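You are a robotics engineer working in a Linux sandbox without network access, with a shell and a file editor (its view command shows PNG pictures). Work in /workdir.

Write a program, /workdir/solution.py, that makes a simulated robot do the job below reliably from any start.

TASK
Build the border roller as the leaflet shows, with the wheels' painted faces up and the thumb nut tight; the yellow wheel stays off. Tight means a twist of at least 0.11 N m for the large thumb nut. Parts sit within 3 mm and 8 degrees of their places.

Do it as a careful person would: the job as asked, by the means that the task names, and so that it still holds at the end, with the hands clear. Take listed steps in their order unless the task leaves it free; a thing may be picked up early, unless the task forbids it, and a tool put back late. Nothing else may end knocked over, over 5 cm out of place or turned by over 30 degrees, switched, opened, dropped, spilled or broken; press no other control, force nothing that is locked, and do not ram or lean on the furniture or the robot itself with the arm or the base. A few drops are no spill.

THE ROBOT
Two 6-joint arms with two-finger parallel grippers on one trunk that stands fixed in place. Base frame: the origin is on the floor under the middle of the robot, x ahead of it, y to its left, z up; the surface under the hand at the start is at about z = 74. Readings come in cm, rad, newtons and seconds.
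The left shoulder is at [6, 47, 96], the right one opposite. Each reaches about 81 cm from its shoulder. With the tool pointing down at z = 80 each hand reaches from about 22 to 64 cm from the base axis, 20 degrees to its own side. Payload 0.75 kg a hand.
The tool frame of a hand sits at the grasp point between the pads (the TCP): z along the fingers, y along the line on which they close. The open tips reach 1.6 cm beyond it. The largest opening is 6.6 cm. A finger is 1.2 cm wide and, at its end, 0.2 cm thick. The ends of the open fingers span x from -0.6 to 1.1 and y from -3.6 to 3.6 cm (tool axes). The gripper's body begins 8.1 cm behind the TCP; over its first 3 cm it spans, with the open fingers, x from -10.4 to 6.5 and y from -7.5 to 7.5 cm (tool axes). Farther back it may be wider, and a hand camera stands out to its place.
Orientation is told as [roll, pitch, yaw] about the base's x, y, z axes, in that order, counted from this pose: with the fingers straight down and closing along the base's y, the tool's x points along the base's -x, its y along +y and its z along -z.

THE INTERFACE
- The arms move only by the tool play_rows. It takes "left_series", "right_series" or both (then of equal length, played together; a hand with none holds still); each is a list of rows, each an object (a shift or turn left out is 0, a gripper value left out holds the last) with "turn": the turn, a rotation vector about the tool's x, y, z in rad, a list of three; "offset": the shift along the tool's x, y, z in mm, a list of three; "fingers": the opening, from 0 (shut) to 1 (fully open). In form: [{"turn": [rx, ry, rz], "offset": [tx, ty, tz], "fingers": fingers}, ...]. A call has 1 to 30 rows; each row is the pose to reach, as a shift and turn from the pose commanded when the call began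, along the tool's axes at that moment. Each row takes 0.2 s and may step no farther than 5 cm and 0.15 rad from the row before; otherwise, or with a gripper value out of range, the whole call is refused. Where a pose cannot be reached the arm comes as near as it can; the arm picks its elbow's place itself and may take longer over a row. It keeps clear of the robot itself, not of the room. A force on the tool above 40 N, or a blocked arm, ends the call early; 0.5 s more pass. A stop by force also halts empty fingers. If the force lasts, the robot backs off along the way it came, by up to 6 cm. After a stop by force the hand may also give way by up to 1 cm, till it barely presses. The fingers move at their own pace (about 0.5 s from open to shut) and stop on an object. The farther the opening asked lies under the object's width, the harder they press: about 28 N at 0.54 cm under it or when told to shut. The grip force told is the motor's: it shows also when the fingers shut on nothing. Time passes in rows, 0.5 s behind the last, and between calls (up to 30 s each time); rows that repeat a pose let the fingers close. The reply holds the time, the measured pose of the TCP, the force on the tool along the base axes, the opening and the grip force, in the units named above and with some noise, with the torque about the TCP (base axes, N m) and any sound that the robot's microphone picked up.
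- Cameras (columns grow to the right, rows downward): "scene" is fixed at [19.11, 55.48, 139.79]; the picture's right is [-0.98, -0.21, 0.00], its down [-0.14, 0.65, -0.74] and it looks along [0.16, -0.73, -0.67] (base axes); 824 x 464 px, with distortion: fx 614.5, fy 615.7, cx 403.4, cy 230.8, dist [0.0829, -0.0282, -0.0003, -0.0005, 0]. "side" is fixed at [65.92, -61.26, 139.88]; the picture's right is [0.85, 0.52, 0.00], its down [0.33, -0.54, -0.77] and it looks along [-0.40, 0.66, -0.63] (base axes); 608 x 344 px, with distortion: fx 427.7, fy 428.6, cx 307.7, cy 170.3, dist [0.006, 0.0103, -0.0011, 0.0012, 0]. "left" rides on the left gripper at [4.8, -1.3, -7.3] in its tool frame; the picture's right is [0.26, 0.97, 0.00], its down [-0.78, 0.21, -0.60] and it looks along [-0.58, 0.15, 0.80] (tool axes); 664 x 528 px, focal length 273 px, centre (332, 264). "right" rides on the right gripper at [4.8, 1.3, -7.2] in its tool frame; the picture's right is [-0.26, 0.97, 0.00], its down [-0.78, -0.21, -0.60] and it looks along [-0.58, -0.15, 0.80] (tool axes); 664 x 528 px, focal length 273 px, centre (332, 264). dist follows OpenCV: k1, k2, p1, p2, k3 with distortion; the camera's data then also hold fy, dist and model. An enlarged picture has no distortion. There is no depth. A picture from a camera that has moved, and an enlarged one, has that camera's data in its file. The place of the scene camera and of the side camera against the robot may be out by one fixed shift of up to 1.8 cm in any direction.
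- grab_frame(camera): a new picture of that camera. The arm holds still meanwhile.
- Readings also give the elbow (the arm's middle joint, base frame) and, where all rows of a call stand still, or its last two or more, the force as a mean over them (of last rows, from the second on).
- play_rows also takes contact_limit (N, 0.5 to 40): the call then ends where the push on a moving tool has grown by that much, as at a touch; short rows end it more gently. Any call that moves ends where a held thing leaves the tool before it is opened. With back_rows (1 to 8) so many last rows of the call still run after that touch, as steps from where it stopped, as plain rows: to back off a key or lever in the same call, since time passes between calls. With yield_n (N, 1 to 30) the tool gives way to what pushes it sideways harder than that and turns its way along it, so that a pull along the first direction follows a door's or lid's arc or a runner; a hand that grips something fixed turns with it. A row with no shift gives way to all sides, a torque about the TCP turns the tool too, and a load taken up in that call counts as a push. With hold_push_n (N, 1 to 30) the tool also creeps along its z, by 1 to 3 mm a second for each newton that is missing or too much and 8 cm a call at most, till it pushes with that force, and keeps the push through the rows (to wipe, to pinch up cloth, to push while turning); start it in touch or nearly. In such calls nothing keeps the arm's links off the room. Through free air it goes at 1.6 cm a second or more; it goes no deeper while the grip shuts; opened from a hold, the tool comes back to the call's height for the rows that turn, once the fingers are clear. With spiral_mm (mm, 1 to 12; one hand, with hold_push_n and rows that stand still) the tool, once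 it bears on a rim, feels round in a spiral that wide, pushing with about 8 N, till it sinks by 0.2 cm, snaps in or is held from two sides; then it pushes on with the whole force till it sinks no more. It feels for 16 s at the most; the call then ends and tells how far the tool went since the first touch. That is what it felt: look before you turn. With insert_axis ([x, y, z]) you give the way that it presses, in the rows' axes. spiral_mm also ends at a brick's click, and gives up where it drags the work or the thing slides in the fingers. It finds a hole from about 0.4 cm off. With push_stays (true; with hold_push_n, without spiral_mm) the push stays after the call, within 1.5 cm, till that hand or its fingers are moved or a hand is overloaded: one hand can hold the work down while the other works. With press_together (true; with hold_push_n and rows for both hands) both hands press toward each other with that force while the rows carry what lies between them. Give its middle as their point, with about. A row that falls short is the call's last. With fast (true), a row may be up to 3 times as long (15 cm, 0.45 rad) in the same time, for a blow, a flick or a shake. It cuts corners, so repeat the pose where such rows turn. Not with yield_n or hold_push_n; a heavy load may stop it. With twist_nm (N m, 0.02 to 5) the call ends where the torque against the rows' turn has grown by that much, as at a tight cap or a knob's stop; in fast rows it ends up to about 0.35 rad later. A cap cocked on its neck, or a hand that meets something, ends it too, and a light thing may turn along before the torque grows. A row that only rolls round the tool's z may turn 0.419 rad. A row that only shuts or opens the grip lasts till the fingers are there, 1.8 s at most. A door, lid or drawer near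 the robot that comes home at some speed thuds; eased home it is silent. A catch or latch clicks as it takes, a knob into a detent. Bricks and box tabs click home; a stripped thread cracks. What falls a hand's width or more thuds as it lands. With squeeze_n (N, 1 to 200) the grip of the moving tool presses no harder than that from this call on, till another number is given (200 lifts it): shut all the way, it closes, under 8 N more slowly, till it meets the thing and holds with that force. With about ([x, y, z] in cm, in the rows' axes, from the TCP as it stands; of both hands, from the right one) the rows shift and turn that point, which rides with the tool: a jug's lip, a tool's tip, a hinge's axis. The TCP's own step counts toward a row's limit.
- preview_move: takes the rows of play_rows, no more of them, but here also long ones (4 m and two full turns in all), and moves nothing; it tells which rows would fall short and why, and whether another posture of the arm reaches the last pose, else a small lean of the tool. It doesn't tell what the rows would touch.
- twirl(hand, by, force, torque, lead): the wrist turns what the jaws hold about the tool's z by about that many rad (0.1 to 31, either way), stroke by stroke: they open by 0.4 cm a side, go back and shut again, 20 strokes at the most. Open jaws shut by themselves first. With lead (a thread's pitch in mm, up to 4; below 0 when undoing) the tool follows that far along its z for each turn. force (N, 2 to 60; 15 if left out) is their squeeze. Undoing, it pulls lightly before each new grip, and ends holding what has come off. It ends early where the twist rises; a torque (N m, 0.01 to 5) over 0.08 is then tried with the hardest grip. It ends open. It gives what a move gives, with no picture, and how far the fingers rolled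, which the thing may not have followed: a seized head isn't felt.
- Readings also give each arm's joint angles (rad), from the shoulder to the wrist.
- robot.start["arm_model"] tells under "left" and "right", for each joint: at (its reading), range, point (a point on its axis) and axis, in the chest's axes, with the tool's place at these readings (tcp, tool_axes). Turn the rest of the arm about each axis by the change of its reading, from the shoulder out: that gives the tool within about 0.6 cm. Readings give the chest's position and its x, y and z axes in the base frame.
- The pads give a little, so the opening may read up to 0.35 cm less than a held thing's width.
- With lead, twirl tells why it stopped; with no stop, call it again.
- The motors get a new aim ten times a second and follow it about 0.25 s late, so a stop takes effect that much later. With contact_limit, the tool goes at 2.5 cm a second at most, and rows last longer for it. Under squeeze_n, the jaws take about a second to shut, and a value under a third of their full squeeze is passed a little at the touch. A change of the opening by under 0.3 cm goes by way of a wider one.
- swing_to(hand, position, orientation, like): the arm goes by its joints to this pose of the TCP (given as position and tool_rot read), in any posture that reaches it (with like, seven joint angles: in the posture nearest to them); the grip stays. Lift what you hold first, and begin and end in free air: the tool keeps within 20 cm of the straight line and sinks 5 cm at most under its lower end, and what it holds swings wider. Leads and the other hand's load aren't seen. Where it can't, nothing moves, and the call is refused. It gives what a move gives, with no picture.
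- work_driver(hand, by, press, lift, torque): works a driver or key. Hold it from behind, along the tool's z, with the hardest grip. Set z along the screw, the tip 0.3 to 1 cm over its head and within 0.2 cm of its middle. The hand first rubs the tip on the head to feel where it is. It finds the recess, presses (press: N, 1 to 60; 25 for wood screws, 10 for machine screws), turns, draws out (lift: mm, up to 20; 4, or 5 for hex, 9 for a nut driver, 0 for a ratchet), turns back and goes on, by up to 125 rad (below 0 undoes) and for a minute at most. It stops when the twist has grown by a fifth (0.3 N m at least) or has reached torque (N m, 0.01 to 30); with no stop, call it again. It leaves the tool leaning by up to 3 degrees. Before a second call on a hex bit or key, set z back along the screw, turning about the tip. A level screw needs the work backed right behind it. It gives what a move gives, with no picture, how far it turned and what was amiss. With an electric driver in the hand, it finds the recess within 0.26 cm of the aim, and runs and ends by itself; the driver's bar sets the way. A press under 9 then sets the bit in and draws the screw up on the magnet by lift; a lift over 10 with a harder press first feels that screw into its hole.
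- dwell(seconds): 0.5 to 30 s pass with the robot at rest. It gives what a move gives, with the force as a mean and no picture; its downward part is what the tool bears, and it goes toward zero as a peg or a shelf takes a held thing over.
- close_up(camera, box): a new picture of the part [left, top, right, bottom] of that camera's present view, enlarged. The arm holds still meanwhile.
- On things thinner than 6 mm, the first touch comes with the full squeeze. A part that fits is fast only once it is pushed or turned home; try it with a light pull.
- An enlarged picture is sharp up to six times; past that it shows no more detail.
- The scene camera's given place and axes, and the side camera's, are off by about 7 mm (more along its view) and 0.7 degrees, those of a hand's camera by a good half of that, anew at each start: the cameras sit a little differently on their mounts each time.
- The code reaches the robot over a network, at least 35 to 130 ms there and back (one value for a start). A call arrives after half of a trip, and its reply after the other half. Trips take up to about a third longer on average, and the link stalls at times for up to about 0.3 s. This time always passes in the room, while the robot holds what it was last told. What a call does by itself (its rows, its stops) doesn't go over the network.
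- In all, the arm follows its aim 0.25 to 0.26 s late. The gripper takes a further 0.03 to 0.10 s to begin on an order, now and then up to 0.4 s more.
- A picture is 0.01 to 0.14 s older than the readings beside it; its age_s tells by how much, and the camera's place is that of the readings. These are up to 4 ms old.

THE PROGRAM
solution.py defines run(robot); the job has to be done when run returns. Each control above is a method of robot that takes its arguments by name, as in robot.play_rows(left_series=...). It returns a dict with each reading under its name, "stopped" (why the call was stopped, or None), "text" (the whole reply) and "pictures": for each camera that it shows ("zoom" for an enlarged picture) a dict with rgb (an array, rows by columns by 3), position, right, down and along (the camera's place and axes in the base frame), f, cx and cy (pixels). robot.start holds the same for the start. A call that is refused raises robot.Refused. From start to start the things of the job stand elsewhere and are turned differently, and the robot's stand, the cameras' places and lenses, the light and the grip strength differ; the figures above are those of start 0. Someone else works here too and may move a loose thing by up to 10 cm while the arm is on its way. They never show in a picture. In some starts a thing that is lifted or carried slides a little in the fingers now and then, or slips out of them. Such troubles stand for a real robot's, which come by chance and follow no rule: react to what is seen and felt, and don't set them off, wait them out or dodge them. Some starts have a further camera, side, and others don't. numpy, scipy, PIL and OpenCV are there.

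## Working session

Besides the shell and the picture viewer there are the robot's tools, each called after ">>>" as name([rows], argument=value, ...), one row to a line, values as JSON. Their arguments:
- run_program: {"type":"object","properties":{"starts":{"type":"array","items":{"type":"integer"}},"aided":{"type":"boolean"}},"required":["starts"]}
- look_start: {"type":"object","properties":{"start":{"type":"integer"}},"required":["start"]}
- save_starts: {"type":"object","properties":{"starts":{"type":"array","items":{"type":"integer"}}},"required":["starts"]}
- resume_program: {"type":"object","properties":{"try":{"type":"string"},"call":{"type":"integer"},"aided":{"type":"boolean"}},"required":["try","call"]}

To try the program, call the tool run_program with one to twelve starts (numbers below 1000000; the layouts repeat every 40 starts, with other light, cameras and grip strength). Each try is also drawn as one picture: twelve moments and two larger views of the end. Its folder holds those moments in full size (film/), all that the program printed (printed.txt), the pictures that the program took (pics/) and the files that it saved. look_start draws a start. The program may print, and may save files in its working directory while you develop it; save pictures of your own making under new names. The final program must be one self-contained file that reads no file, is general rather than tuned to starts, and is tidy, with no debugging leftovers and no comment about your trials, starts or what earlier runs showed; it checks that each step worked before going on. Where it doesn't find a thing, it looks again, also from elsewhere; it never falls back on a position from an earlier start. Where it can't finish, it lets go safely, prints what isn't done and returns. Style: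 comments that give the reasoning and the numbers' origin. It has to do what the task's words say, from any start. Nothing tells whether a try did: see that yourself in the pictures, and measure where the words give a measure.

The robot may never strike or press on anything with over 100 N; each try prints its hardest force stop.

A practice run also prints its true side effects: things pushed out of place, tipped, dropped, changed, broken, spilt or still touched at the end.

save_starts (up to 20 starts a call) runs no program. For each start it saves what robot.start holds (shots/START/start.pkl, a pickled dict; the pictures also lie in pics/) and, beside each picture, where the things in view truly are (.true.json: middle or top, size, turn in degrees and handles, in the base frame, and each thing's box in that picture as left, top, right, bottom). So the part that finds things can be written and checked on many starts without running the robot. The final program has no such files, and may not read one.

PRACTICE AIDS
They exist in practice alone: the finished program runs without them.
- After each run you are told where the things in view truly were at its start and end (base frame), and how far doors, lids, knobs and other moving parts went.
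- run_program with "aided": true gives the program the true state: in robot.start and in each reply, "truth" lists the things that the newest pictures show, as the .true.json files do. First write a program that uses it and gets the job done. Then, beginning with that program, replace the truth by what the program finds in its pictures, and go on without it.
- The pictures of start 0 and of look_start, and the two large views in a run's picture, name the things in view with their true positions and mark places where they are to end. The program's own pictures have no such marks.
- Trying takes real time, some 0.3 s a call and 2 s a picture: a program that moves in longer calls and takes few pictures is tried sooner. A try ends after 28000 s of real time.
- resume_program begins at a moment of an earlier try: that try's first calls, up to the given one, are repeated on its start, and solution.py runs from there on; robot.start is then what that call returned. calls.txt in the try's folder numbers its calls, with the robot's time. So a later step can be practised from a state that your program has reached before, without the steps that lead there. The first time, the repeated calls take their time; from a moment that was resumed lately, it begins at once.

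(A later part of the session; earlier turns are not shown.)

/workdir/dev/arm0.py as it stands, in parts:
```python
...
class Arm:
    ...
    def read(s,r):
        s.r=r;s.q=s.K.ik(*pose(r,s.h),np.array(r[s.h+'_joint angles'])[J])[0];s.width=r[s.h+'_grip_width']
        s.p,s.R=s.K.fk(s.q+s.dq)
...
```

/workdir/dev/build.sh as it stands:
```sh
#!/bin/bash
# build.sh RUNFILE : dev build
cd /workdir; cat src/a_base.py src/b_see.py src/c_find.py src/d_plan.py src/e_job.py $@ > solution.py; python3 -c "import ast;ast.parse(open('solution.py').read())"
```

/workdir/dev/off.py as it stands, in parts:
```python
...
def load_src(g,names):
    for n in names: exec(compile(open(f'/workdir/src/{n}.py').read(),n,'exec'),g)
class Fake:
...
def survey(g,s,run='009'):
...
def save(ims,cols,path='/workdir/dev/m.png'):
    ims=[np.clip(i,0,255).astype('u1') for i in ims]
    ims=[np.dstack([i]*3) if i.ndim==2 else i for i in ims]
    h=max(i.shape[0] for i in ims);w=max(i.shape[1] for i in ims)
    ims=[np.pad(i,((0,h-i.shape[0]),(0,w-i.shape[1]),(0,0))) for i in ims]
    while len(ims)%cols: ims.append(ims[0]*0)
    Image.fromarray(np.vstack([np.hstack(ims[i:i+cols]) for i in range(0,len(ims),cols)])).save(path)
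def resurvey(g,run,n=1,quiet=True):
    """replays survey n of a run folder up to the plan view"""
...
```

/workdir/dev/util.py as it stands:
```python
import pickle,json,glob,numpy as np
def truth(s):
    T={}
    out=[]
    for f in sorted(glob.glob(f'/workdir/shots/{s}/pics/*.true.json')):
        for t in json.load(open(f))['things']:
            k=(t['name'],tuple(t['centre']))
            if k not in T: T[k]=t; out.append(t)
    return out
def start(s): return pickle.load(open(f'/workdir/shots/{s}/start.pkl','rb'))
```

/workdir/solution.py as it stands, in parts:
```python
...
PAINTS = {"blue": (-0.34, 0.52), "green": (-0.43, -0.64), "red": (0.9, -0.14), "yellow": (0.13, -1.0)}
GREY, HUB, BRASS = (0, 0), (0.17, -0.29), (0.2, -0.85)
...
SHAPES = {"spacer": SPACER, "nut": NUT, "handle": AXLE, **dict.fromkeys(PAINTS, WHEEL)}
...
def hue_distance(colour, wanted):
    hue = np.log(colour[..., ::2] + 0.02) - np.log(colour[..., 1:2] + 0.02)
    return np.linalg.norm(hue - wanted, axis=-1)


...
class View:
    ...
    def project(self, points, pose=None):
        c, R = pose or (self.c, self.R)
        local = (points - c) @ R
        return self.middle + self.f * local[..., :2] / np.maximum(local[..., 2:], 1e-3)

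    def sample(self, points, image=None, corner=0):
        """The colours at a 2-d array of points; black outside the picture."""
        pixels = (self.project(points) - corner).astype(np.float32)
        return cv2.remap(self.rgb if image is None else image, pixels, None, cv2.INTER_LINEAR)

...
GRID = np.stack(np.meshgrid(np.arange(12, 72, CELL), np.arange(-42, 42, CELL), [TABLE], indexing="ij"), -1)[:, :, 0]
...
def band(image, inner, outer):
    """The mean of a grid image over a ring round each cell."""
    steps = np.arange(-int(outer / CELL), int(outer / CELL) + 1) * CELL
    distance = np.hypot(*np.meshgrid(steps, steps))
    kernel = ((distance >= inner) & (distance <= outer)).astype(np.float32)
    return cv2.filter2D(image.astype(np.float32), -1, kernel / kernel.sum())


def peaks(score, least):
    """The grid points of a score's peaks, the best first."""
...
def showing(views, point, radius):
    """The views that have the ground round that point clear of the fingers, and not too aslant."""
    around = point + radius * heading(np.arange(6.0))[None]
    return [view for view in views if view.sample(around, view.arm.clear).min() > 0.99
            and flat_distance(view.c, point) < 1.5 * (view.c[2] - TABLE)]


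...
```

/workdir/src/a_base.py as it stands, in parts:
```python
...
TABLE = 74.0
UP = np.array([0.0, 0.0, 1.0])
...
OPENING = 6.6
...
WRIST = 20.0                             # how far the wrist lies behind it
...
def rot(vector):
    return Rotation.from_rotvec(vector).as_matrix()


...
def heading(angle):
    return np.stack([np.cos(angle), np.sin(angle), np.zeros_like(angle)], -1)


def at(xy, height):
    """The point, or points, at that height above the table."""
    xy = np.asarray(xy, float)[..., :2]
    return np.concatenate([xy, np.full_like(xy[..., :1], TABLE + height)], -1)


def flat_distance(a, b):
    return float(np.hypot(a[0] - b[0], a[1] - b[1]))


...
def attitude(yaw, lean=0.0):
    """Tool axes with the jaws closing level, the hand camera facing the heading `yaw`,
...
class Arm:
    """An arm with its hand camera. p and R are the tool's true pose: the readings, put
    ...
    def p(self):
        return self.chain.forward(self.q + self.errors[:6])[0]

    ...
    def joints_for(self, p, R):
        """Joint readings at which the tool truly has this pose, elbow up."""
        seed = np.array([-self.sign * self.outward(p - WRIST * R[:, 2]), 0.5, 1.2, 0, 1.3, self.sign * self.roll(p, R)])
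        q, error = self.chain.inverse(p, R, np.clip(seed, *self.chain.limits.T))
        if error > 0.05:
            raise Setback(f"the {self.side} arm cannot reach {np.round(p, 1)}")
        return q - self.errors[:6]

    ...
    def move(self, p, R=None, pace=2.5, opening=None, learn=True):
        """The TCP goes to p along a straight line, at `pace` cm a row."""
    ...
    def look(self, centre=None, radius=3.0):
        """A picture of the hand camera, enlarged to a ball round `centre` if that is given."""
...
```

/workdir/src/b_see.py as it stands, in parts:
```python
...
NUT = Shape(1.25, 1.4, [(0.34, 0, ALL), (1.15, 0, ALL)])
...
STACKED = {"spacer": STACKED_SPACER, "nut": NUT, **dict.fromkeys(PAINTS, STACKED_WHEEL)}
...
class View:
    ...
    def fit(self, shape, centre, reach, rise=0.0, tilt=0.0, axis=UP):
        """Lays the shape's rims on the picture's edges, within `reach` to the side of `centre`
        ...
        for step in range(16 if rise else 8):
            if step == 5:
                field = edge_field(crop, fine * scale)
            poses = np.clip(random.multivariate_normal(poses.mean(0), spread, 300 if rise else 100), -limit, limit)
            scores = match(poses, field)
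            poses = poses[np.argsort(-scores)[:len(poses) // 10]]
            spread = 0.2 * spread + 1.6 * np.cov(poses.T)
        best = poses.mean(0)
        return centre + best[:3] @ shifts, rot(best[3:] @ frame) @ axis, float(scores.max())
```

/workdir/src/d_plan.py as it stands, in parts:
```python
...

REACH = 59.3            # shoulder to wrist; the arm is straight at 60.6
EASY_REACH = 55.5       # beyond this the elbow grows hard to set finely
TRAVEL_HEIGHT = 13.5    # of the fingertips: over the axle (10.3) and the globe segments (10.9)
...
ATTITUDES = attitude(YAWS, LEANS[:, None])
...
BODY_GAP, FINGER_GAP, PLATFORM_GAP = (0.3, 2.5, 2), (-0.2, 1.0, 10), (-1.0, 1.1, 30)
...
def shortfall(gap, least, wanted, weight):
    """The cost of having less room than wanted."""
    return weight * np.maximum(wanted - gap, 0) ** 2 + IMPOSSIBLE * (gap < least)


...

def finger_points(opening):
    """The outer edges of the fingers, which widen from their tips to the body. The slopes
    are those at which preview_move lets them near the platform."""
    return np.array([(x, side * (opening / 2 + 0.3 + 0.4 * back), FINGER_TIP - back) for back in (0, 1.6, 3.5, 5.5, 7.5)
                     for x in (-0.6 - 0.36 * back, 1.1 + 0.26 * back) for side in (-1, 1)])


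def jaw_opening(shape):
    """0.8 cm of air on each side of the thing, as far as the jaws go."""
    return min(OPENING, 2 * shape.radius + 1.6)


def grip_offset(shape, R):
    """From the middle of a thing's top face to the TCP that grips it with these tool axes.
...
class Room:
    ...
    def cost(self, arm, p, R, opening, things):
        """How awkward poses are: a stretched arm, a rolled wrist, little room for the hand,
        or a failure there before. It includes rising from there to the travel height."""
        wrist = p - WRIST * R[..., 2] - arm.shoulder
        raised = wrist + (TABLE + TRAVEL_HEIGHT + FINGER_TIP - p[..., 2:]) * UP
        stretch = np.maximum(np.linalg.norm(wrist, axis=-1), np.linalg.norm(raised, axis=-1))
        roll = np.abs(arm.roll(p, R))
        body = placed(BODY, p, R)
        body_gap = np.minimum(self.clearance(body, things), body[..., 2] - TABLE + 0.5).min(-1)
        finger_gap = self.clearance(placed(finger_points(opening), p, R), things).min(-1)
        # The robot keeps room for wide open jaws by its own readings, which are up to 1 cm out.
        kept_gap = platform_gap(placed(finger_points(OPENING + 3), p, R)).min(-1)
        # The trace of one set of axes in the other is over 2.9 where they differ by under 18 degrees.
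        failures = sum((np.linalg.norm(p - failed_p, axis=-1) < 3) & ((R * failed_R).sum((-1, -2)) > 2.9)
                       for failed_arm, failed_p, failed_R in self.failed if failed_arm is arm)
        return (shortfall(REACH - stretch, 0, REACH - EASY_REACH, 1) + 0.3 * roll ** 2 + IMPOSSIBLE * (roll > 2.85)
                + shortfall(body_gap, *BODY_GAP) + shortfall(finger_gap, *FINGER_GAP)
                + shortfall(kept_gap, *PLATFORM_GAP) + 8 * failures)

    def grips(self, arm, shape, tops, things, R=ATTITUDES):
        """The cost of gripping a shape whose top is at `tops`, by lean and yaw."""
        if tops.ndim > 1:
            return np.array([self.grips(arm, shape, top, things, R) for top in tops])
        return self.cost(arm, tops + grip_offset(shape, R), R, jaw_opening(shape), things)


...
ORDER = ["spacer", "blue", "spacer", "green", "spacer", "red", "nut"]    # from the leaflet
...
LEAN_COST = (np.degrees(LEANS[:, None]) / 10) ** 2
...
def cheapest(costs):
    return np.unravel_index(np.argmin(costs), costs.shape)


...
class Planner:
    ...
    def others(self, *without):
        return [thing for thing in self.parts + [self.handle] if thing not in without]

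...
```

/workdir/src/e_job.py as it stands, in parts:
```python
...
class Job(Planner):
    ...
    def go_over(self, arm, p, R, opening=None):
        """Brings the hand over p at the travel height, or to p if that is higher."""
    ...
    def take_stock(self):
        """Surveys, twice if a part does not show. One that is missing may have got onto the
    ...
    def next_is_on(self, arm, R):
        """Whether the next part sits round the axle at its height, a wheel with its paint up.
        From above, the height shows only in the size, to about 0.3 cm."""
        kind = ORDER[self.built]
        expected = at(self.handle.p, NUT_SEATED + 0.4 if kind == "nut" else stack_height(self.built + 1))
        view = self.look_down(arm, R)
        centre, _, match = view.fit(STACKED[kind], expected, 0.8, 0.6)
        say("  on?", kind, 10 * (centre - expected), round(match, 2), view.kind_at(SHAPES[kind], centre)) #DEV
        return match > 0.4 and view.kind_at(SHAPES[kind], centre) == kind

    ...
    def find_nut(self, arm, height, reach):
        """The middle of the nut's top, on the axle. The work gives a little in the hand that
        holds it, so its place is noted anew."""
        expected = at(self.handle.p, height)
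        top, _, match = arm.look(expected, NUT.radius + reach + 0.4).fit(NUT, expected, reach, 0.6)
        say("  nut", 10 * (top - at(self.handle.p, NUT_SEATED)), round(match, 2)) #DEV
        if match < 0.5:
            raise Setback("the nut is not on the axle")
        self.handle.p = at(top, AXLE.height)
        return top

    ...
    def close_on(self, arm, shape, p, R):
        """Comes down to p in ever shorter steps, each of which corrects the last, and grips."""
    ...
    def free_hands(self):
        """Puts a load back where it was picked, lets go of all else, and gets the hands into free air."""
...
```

```bash
cd /workdir; python3 - <<'EOF'
import re
def sub(f,a,b):
    s=open(f).read(); assert s.count(a)==1,(f,a,s.count(a)); open(f,'w').write(s.replace(a,b))
sub('src/b_see.py','''        return centre + best[:3] @ shifts, rot(best[3:] @ frame) @ axis, float(scores.max())
''','''        return centre + best[:3] @ shifts, rot(best[3:] @ frame) @ axis, float(scores.max())

    def fit_level(self, shape, centre, reach):
        """The centre and match of a level face within 0.6 cm of that height. A thing's outline
        passes for the rim of a nearer one, so three ranges of height compete."""
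        toward = (self.c - centre) / (self.c - centre)[2]
        fits = [self.fit(shape, centre + lift * toward, reach, 0.25) for lift in (-0.35, 0, 0.35)]
        return max(fits, key=lambda fit: fit[2])[::2]
''')
sub('src/e_job.py','''centre, _, match = view.fit(STACKED[kind], expected, 0.8, 0.6)''','''centre, match = view.fit_level(STACKED[kind], expected, 0.8)''')
sub('src/e_job.py','''top, _, match = arm.look(expected, NUT.radius + reach + 0.4).fit(NUT, expected, reach, 0.6)''','''top, match = arm.look(expected, NUT.radius + reach + 0.4).fit_level(NUT, expected, reach)''')
sub('src/d_plan.py','''def finger_points(opening):''','''def wrist_bend(wrist, R):
    """The least angle between forearm and tool as the wrist rises from there (counted from the
    shoulder). Upper arm and forearm are equally long. Straight, the wrist would have to whirl."""
    out = heading(np.arctan2(wrist[..., 1], wrist[..., 0]))
    forearm = (np.arctan2(wrist[..., 2], (wrist * out).sum(-1))
               + np.arcsin(np.minimum(1, np.linalg.norm(wrist, axis=-1) / ARM_LENGTH)))
    tool = np.arctan2((R[..., 2] * out).sum(-1), -R[..., 2, 2])
    return np.hypot(np.maximum(forearm - tool, 0), np.cross(out, R[..., 2])[..., 2])


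def finger_points(opening):''')
sub('src/d_plan.py','''REACH = 59.3            # shoulder to wrist; the arm is straight at 60.6
''','''ARM_LENGTH = 60.6       # shoulder to wrist, from the arm model
REACH = 59.3            # the elbow is never quite straight
''')
sub('src/d_plan.py','''        """How awkward poses are: a stretched arm, a rolled wrist, little room for the hand,
        or a failure there before. It includes rising from there to the travel height."""''','''        """How awkward poses are: a stretched arm, a rolled or straight wrist, little room for
        the hand, or a failure there before. It includes rising from there to the travel height."""''')
sub('src/d_plan.py','''                + shortfall(body_gap, *BODY_GAP) + shortfall(finger_gap, *FINGER_GAP)
                + shortfall(kept_gap, *PLATFORM_GAP) + 8 * failures)''','''                + shortfall(wrist_bend(wrist, R), 0, 0.3, 300) + shortfall(body_gap, *BODY_GAP)
                + shortfall(finger_gap, *FINGER_GAP) + shortfall(kept_gap, *PLATFORM_GAP) + 8 * failures)''')
EOF
cat > dev/t25.py <<'EOF'
from off import *
load_src(globals(),['a_base','b_see','c_find','d_plan'])
st=start(0);a=Arm(Fake(st),'left')
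r=np.random.default_rng(0)
for k in range(25):
    R=attitude(r.uniform(-2,.5),r.uniform(.2,.8));p=at((r.uniform(25,50),r.uniform(0,25)),2)
    try:q=a.joints_for(p,R);print(q[3:5],wrist_bend(p-WRIST*R[:,2]-a.shoulder,R).round(2))
    except Setback: pass
EOF
cd dev; python3 t25.py
cat > exp7.py <<'EOF'

def run(robot):
    job = Job(robot)
    job.free_hands()
    job.take_stock()
    names = {"spacer": "black spacer", "nut": "large thumb nut", "blue": "blue wave wheel", "green": "green tree wheel", "red": "red hill wheel"}
    def truth(arm):
        T = robot.grab_frame(camera=arm.side)["truth"]
        return T["things"] if isinstance(T, dict) else T
    random = np.random.default_rng(1)
    alive = [p for p in job.parts if p.kind in ORDER]
    for n in range(60):
        if not alive: break
        weights = np.array([{"nut": 5, "spacer": 2}.get(p.kind, 0.6) for p in alive], float)
        costs = np.array([[job.room.grips(a, p.shape, p.p, job.others(p)) + LEAN_COST for a in job.arms] for p in alive])
        weights *= costs.min((1, 2, 3)) < 6
        if not weights.any(): break
        k = random.choice(len(alive), p=weights / weights.sum()); part = alive[k]
        side, lean, yaw = cheapest(costs[k]); arm = job.arms[side]; R = ATTITUDES[lean, yaw]
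        try:
            offset = grip_offset(part.shape, R)
            job.go_over(arm, part.p + offset, R, jaw_opening(part.shape))
            arm.move(part.p + offset + 3 * UP, R)
            job.close_on(arm, part.shape, part.p + offset, R)
            tilt = random.normal(0, 0.12, 3)
            arm.move(arm.p + 9 * UP, rot(tilt) @ arm.R)
            arm.move(arm.p + 4 * UP, opening=jaw_opening(part.shape), pace=1.0)
            arm.move(arm.p + 8 * UP, R, opening=OPENING)
            robot.dwell(seconds=2)
        except Setback as s:
            print("setback", s); job.free_hands()
        T = [t for t in truth(arm) if t["name"] == names[part.kind] and all(flat_distance(t["centre"], o.p) > 1 for o in job.others(part))]
        if not T:
            print(part.kind, "lost"); alive.remove(part); continue
        t = min(T, key=lambda t: flat_distance(t["centre"], part.p))
        print(part.kind, "tilt given", np.degrees(np.hypot(*tilt[:2])).round(), "moved", round(flat_distance(t["centre"], part.p), 1), t["centre"], t["tilt"], t["foot_top_z"], flush=True)
        part.p = at(t["centre"], part.shape.height)
        if abs(t["foot_top_z"][1] - TABLE - part.shape.height) > 0.15: alive.remove(part)
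    try: job.survey()
    except Exception as e: print(e)
EOF
./build.sh dev/exp7.py
```

```text
[-0.47  0.63] 0.65
[-1.56  0.6 ] 0.57
[-1.28  0.21] 0.21
[-0.23  1.  ] 1.01
[-0.83  0.72] 0.73
[0.38 0.8 ] 0.81
[-0.02  0.26] 0.27
[-1.05  0.39] 0.4
[1.08 0.59] 0.58
[2.37 0.07] 0.05
[-0.31  0.41] 0.42
[2.89 0.48] 0.12
[0.93 0.84] 0.84
[-0.29  0.9 ] 0.91
[-1.92  0.17] 0.16
[-0.   0.2] 0.22
[2.12 0.44] 0.36
[0.33 0.43] 0.45
[-0.12 -0.34] 0.04
[-2.14  0.27] 0.23
[-1.16  0.36] 0.37
[1.94 0.33] 0.3
[0.86 0.89] 0.9
[0.79 1.16] 1.21
[1.14 0.86] 0.83
```

>>> run_program(starts=[19,22], aided=true)

```text
start 19: the program ran to its end; ended at 624 s after 414 calls; force stops 0; side effects: none; picture: runs/031_start19/film.png
truly, at the start (base frame, cm): roller handle middle [32.4, -3.2, 79.1], turned -160.0 degrees; black spacer middle [32.3, -12.4, 74.4], turned 8.0 degrees; blue wave wheel middle [54.3, 7.1, 74.8], turned -87.0 degrees; black spacer middle [31.0, 9.1, 74.4], turned 136.0 degrees; green tree wheel middle [40.4, -15.3, 74.8], turned 5.0 degrees; black spacer middle [45.7, 5.0, 74.4], turned -97.0 degrees; red hill wheel middle [25.4, 19.4, 74.8], turned 67.0 degrees; large thumb nut middle [36.4, 10.7, 74.7], turned 116.0 degrees; red globe segment middle [35.6, -30.3, 79.9], turned -90.0 degrees; blue globe segment middle [27.4, -30.3, 79.9], turned -90.0 degrees; yellow road wheel middle [50.7, -7.0, 74.8], turned -129.0 degrees; green globe segment middle [43.8, -30.3, 79.9], turned -90.0 degrees; drying board middle [39.7, -30.0, 74.9], turned -90.0 degrees; purple globe segment middle [52.0, -30.3, 79.9], turned -90.0 degrees; globe pillar middle [43.2, -40.5, 84.0], turned -180.0 degrees; south cap middle [29.7, -43.0, 79.3], turned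 -90.0 degrees
truly, at the end (base frame, cm): roller handle middle [32.4, -3.2, 79.1], turned -160.0 degrees; black spacer middle [30.6, -12.3, 74.9], turned -111.0 degrees; blue wave wheel middle [54.3, 7.1, 74.8], turned -87.0 degrees; black spacer middle [29.7, -1.5, 74.9], turned -62.0 degrees; green tree wheel middle [32.6, -21.7, 76.6], turned -110.0 degrees; black spacer middle [45.7, 5.0, 74.4], turned -97.0 degrees; red hill wheel middle [26.6, 20.8, 76.6], turned -171.0 degrees; large thumb nut middle [35.5, 15.7, 75.2], turned 17.0 degrees; blue globe segment middle [27.4, -30.3, 79.9], turned -90.0 degrees; red globe segment middle [35.6, -30.3, 79.9], turned -90.0 degrees; green globe segment middle [43.8, -30.3, 79.9], turned -90.0 degrees; drying board middle [39.7, -30.0, 74.9], turned -90.0 degrees; south cap middle [29.7, -43.0, 79.3], turned -90.0 degrees; globe pillar middle [43.2, -40.5, 84.0], turned -180.0 degrees; purple globe segment middle [52.0, -30.3, 79.9], turned -90.0 degrees; yellow road wheel middle [50.7, -7.0, 74.8], turned -129.0 degrees
nut tilt given 6.0 moved 5.4 [35.5, 15.7, 75.2] 90 [73.5, 76.8]
spacer tilt given 5.0 moved 4.3 [33.6, 12.9, 74.4] 0 [74.0, 74.8]
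spacer tilt given 2.0 moved 0.8 [32.9, 13.2, 74.4] 0 [74.0, 74.8]
spacer tilt given 3.0 moved 0.6 [32.4, 13.6, 74.4] 0 [74.0, 74.8]
red tilt given 6.0 moved 1.2 [25.2, 19.7, 74.8] 0 [74.0, 75.6]
spacer tilt given 9.0 moved 2.1 [30.6, -12.3, 74.9] 90 [73.6, 76.2]
spacer tilt given 13.0 moved 1.8 [31.2, 12.3, 74.4] 180 [74.0, 74.8]
green tilt given 15.0 moved 1.5 [39.4, -15.2, 74.8] 0 [74.0, 75.6]
spacer tilt given 15.0 moved 2.1 [29.7, 13.7, 74.4] 180 [74.0, 74.8]
spacer tilt given 11.0 moved 7.7 [29.0, 6.0, 74.4] 180 [74.0, 74.8]
spacer tilt given 5.0 moved 7.5 [29.7, -1.5, 74.9] 90 [73.6, 76.2]
red tilt given 1.0 moved 0.1 [25.1, 19.8, 74.8] 0 [74.0, 75.6]
red tilt given 7.0 moved 0.3 [24.9, 20.0, 74.8] 0 [74.0, 75.6]
red tilt given 7.0 moved 6.0 [30.3, 22.7, 74.8] 180 [74.0, 75.6]
red tilt given 9.0 moved 0.8 [29.7, 22.2, 74.8] 180 [74.0, 75.6]
green tilt given 7.0 moved 1.3 [40.7, -15.3, 74.8] 0 [74.0, 75.6]
green tilt given 4.0 moved 0.2 [40.5, -15.4, 74.8] 0 [74.0, 75.6]
red tilt given 9.0 moved 0.8 [28.9, 22.0, 74.8] 180 [74.0, 75.6]
green tilt given 5.0 moved 0.2 [40.3, -15.3, 74.8] 0 [74.0, 75.6]
setback the left arm did not arrive (stopped in row 5 (left hand): the held thing left the tool; the commanded pose is now the measured one)
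red tilt given 10.0 moved 1.3 [27.6, 22.1, 74.8] 180 [74.0, 75.6]
green tilt given 11.0 moved 0.2 [40.1, -15.3, 74.8] 0 [74.0, 75.6]
green tilt given 6.0 moved 5.7 [36.4, -19.7, 74.8] 180 [74.0, 75.6]
green tilt given 7.0 moved 1.6 [35.0, -20.4, 74.8] 180 [74.0, 75.6]
green tilt given 7.0 moved 0.8 [34.2, -20.4, 74.8] 180 [74.0, 75.6]
red tilt given 10.0 moved 1.2 [26.4, 21.8, 74.8] 180 [74.0, 75.6]
green tilt given 6.0 moved 1.2 [33.5, -21.4, 74.8] 180 [74.0, 75.6]
green tilt given 7.0 moved 0.4 [33.8, -21.6, 74.8] 180 [74.0, 75.6]
green tilt given 5.0 moved 1.2 [32.6, -21.7, 76.6] 90 [73.8, 79.4]
red tilt given 6.0 moved 1.0 [26.6, 20.8, 76.6] 90 [73.5, 79.8]

start 22: the program ran to its end; ended at 1179 s after 763 calls; force stops 0; side effects: none; picture: runs/031_start22/film.png
truly, at the start (base frame, cm): roller handle middle [31.5, -4.5, 79.1], turned -155.0 degrees; black spacer middle [20.8, 12.8, 74.4], turned 71.0 degrees; blue wave wheel middle [48.0, -1.3, 74.8], turned -34.0 degrees; black spacer middle [45.0, 18.4, 74.4], turned 16.0 degrees; green tree wheel middle [27.7, -16.2, 74.8], turned -46.0 degrees; black spacer middle [38.2, 7.0, 74.4], turned -110.0 degrees; red hill wheel middle [27.8, 8.5, 74.8], turned 33.0 degrees; large thumb nut middle [31.3, 17.8, 74.7], turned -45.0 degrees; green globe segment middle [38.8, -35.3, 79.9], turned -90.0 degrees; purple globe segment middle [47.0, -35.3, 79.9], turned -90.0 degrees; red globe segment middle [30.6, -35.3, 79.9], turned -90.0 degrees; drying board middle [34.7, -35.0, 74.9], turned -90.0 degrees; yellow road wheel middle [45.7, -12.0, 74.8], turned -129.0 degrees; blue globe segment middle [22.4, -35.3, 79.9], turned -90.0 degrees; globe pillar middle [38.2, -45.5,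 84.0], turned -180.0 degrees; leaflet middle [64.8, -5.7, 87.3], turned -93.0 degrees
truly, at the end (base frame, cm): roller handle middle [31.5, -4.5, 79.1], turned -155.0 degrees; black spacer middle [20.8, 12.8, 74.4], turned 71.0 degrees; blue wave wheel middle [48.0, -1.3, 74.8], turned -34.0 degrees; black spacer middle [52.9, 26.8, 74.9], turned 2.0 degrees; green tree wheel middle [38.3, -13.9, 74.8], turned 6.0 degrees; black spacer middle [37.8, 5.0, 74.4], turned -162.0 degrees; red hill wheel middle [31.7, 2.1, 74.8], turned 27.0 degrees; large thumb nut middle [29.3, 20.3, 75.2], turned 171.0 degrees; red globe segment middle [30.6, -35.3, 79.9], turned -90.0 degrees; blue globe segment middle [22.4, -35.3, 79.9], turned -90.0 degrees; green globe segment middle [38.8, -35.3, 79.9], turned -90.0 degrees; drying board middle [34.7, -35.0, 74.9], turned -90.0 degrees; purple globe segment middle [47.0, -35.3, 79.9], turned -90.0 degrees; globe pillar middle [38.2, -45.5, 84.0], turned -180.0 degrees; yellow road wheel middle [45.7, -12.0, 74.8], turned -129.0 degrees; south cap middle [24.7, -48.0, 79.3], turned -90.0 degrees
0 moved 0.1 [30.6, -14.0, 74.8] 0 [74.0, 75.6]
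green tilt given 7.0 moved 1.1 [31.5, -13.4, 74.8] 0 [74.0, 75.6]
green tilt given 10.0 moved 0.2 [31.4, -13.2, 74.8] 0 [74.0, 75.6]
green tilt given 6.0 moved 0.4 [31.6, -12.9, 74.8] 0 [74.0, 75.6]
green tilt given 7.0 moved 0.6 [32.0, -12.4, 74.8] 0 [74.0, 75.6]
green tilt given 5.0 moved 0.7 [31.4, -12.8, 74.8] 0 [74.0, 75.6]
green tilt given 6.0 moved 0.7 [31.7, -12.2, 74.8] 0 [74.0, 75.6]
green tilt given 8.0 moved 0.5 [32.2, -12.3, 74.8] 0 [74.0, 75.6]
green tilt given 20.0 moved 0.2 [32.3, -12.5, 74.8] 0 [74.0, 75.6]
green tilt given 11.0 moved 0.8 [32.9, -13.0, 74.8] 0 [74.0, 75.6]
green tilt given 4.0 moved 0.7 [33.6, -12.8, 74.8] 0 [74.0, 75.6]
green tilt given 2.0 moved 0.9 [34.4, -12.3, 74.8] 0 [74.0, 75.6]
green tilt given 7.0 moved 0.3 [34.5, -12.0, 74.8] 0 [74.0, 75.6]
green tilt given 10.0 moved 1.0 [34.8, -13.0, 74.8] 0 [74.0, 75.6]
green tilt given 3.0 moved 0.2 [34.9, -13.2, 74.8] 0 [74.0, 75.6]
green tilt given 10.0 moved 0.2 [35.1, -13.3, 74.8] 0 [74.0, 75.6]
green tilt given 7.0 moved 0.1 [35.0, -13.4, 74.8] 0 [74.0, 75.6]
green tilt given 15.0 moved 1.2 [36.2, -13.5, 74.8] 0 [74.0, 75.6]
green tilt given 5.0 moved 0.6 [36.6, -13.9, 74.8] 0 [74.0, 75.6]
green tilt given 14.0 moved 0.4 [37.0, -13.8, 74.8] 0 [74.0, 75.6]
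green tilt given 1.0 moved 0.3 [37.3, -13.8, 74.8] 0 [74.0, 75.6]
green tilt given 12.0 moved 0.6 [36.7, -13.8, 74.8] 0 [74.0, 75.6]
green tilt given 9.0 moved 0.5 [37.1, -14.1, 74.8] 0 [74.0, 75.6]
green tilt given 7.0 moved 0.8 [37.9, -13.9, 74.8] 0 [74.0, 75.6]
green tilt given 9.0 moved 0.9 [38.7, -13.6, 74.8] 0 [74.0, 75.6]
green tilt given 3.0 moved 0.5 [39.0, -14.0, 74.8] 0 [74.0, 75.6]
green tilt given 19.0 moved 0.4 [38.8, -13.7, 74.8] 0 [74.0, 75.6]
green tilt given 4.0 moved 0.4 [38.5, -13.5, 74.8] 0 [74.0, 75.6]
green tilt given 16.0 moved 0.8 [38.7, -14.3, 74.8] 0 [74.0, 75.6]
green tilt given 9.0 moved 0.6 [39.2, -13.9, 74.8] 0 [74.0, 75.6]
green tilt given 4.0 moved 0.4 [39.6, -13.7, 74.8] 0 [74.0, 75.6]
green tilt given 4.0 moved 0.3 [39.8, -13.9, 74.8] 0 [74.0, 75.6]
green tilt given 3.0 moved 0.5 [39.5, -13.5, 74.8] 0 [74.0, 75.6]
green tilt given 6.0 moved 0.4 [39.2, -13.7, 74.8] 0 [74.0, 75.6]
green tilt given 9.0 moved 0.6 [38.6, -13.5, 74.8] 0 [74.0, 75.6]
green tilt given 6.0 moved 0.3 [38.9, -13.6, 74.8] 0 [74.0, 75.6]
green tilt given 14.0 moved 0.5 [38.7, -14.1, 74.8] 0 [74.0, 75.6]
green tilt given 7.0 moved 0.4 [38.3, -13.9, 74.8] 0 [74.0, 75.6]
```

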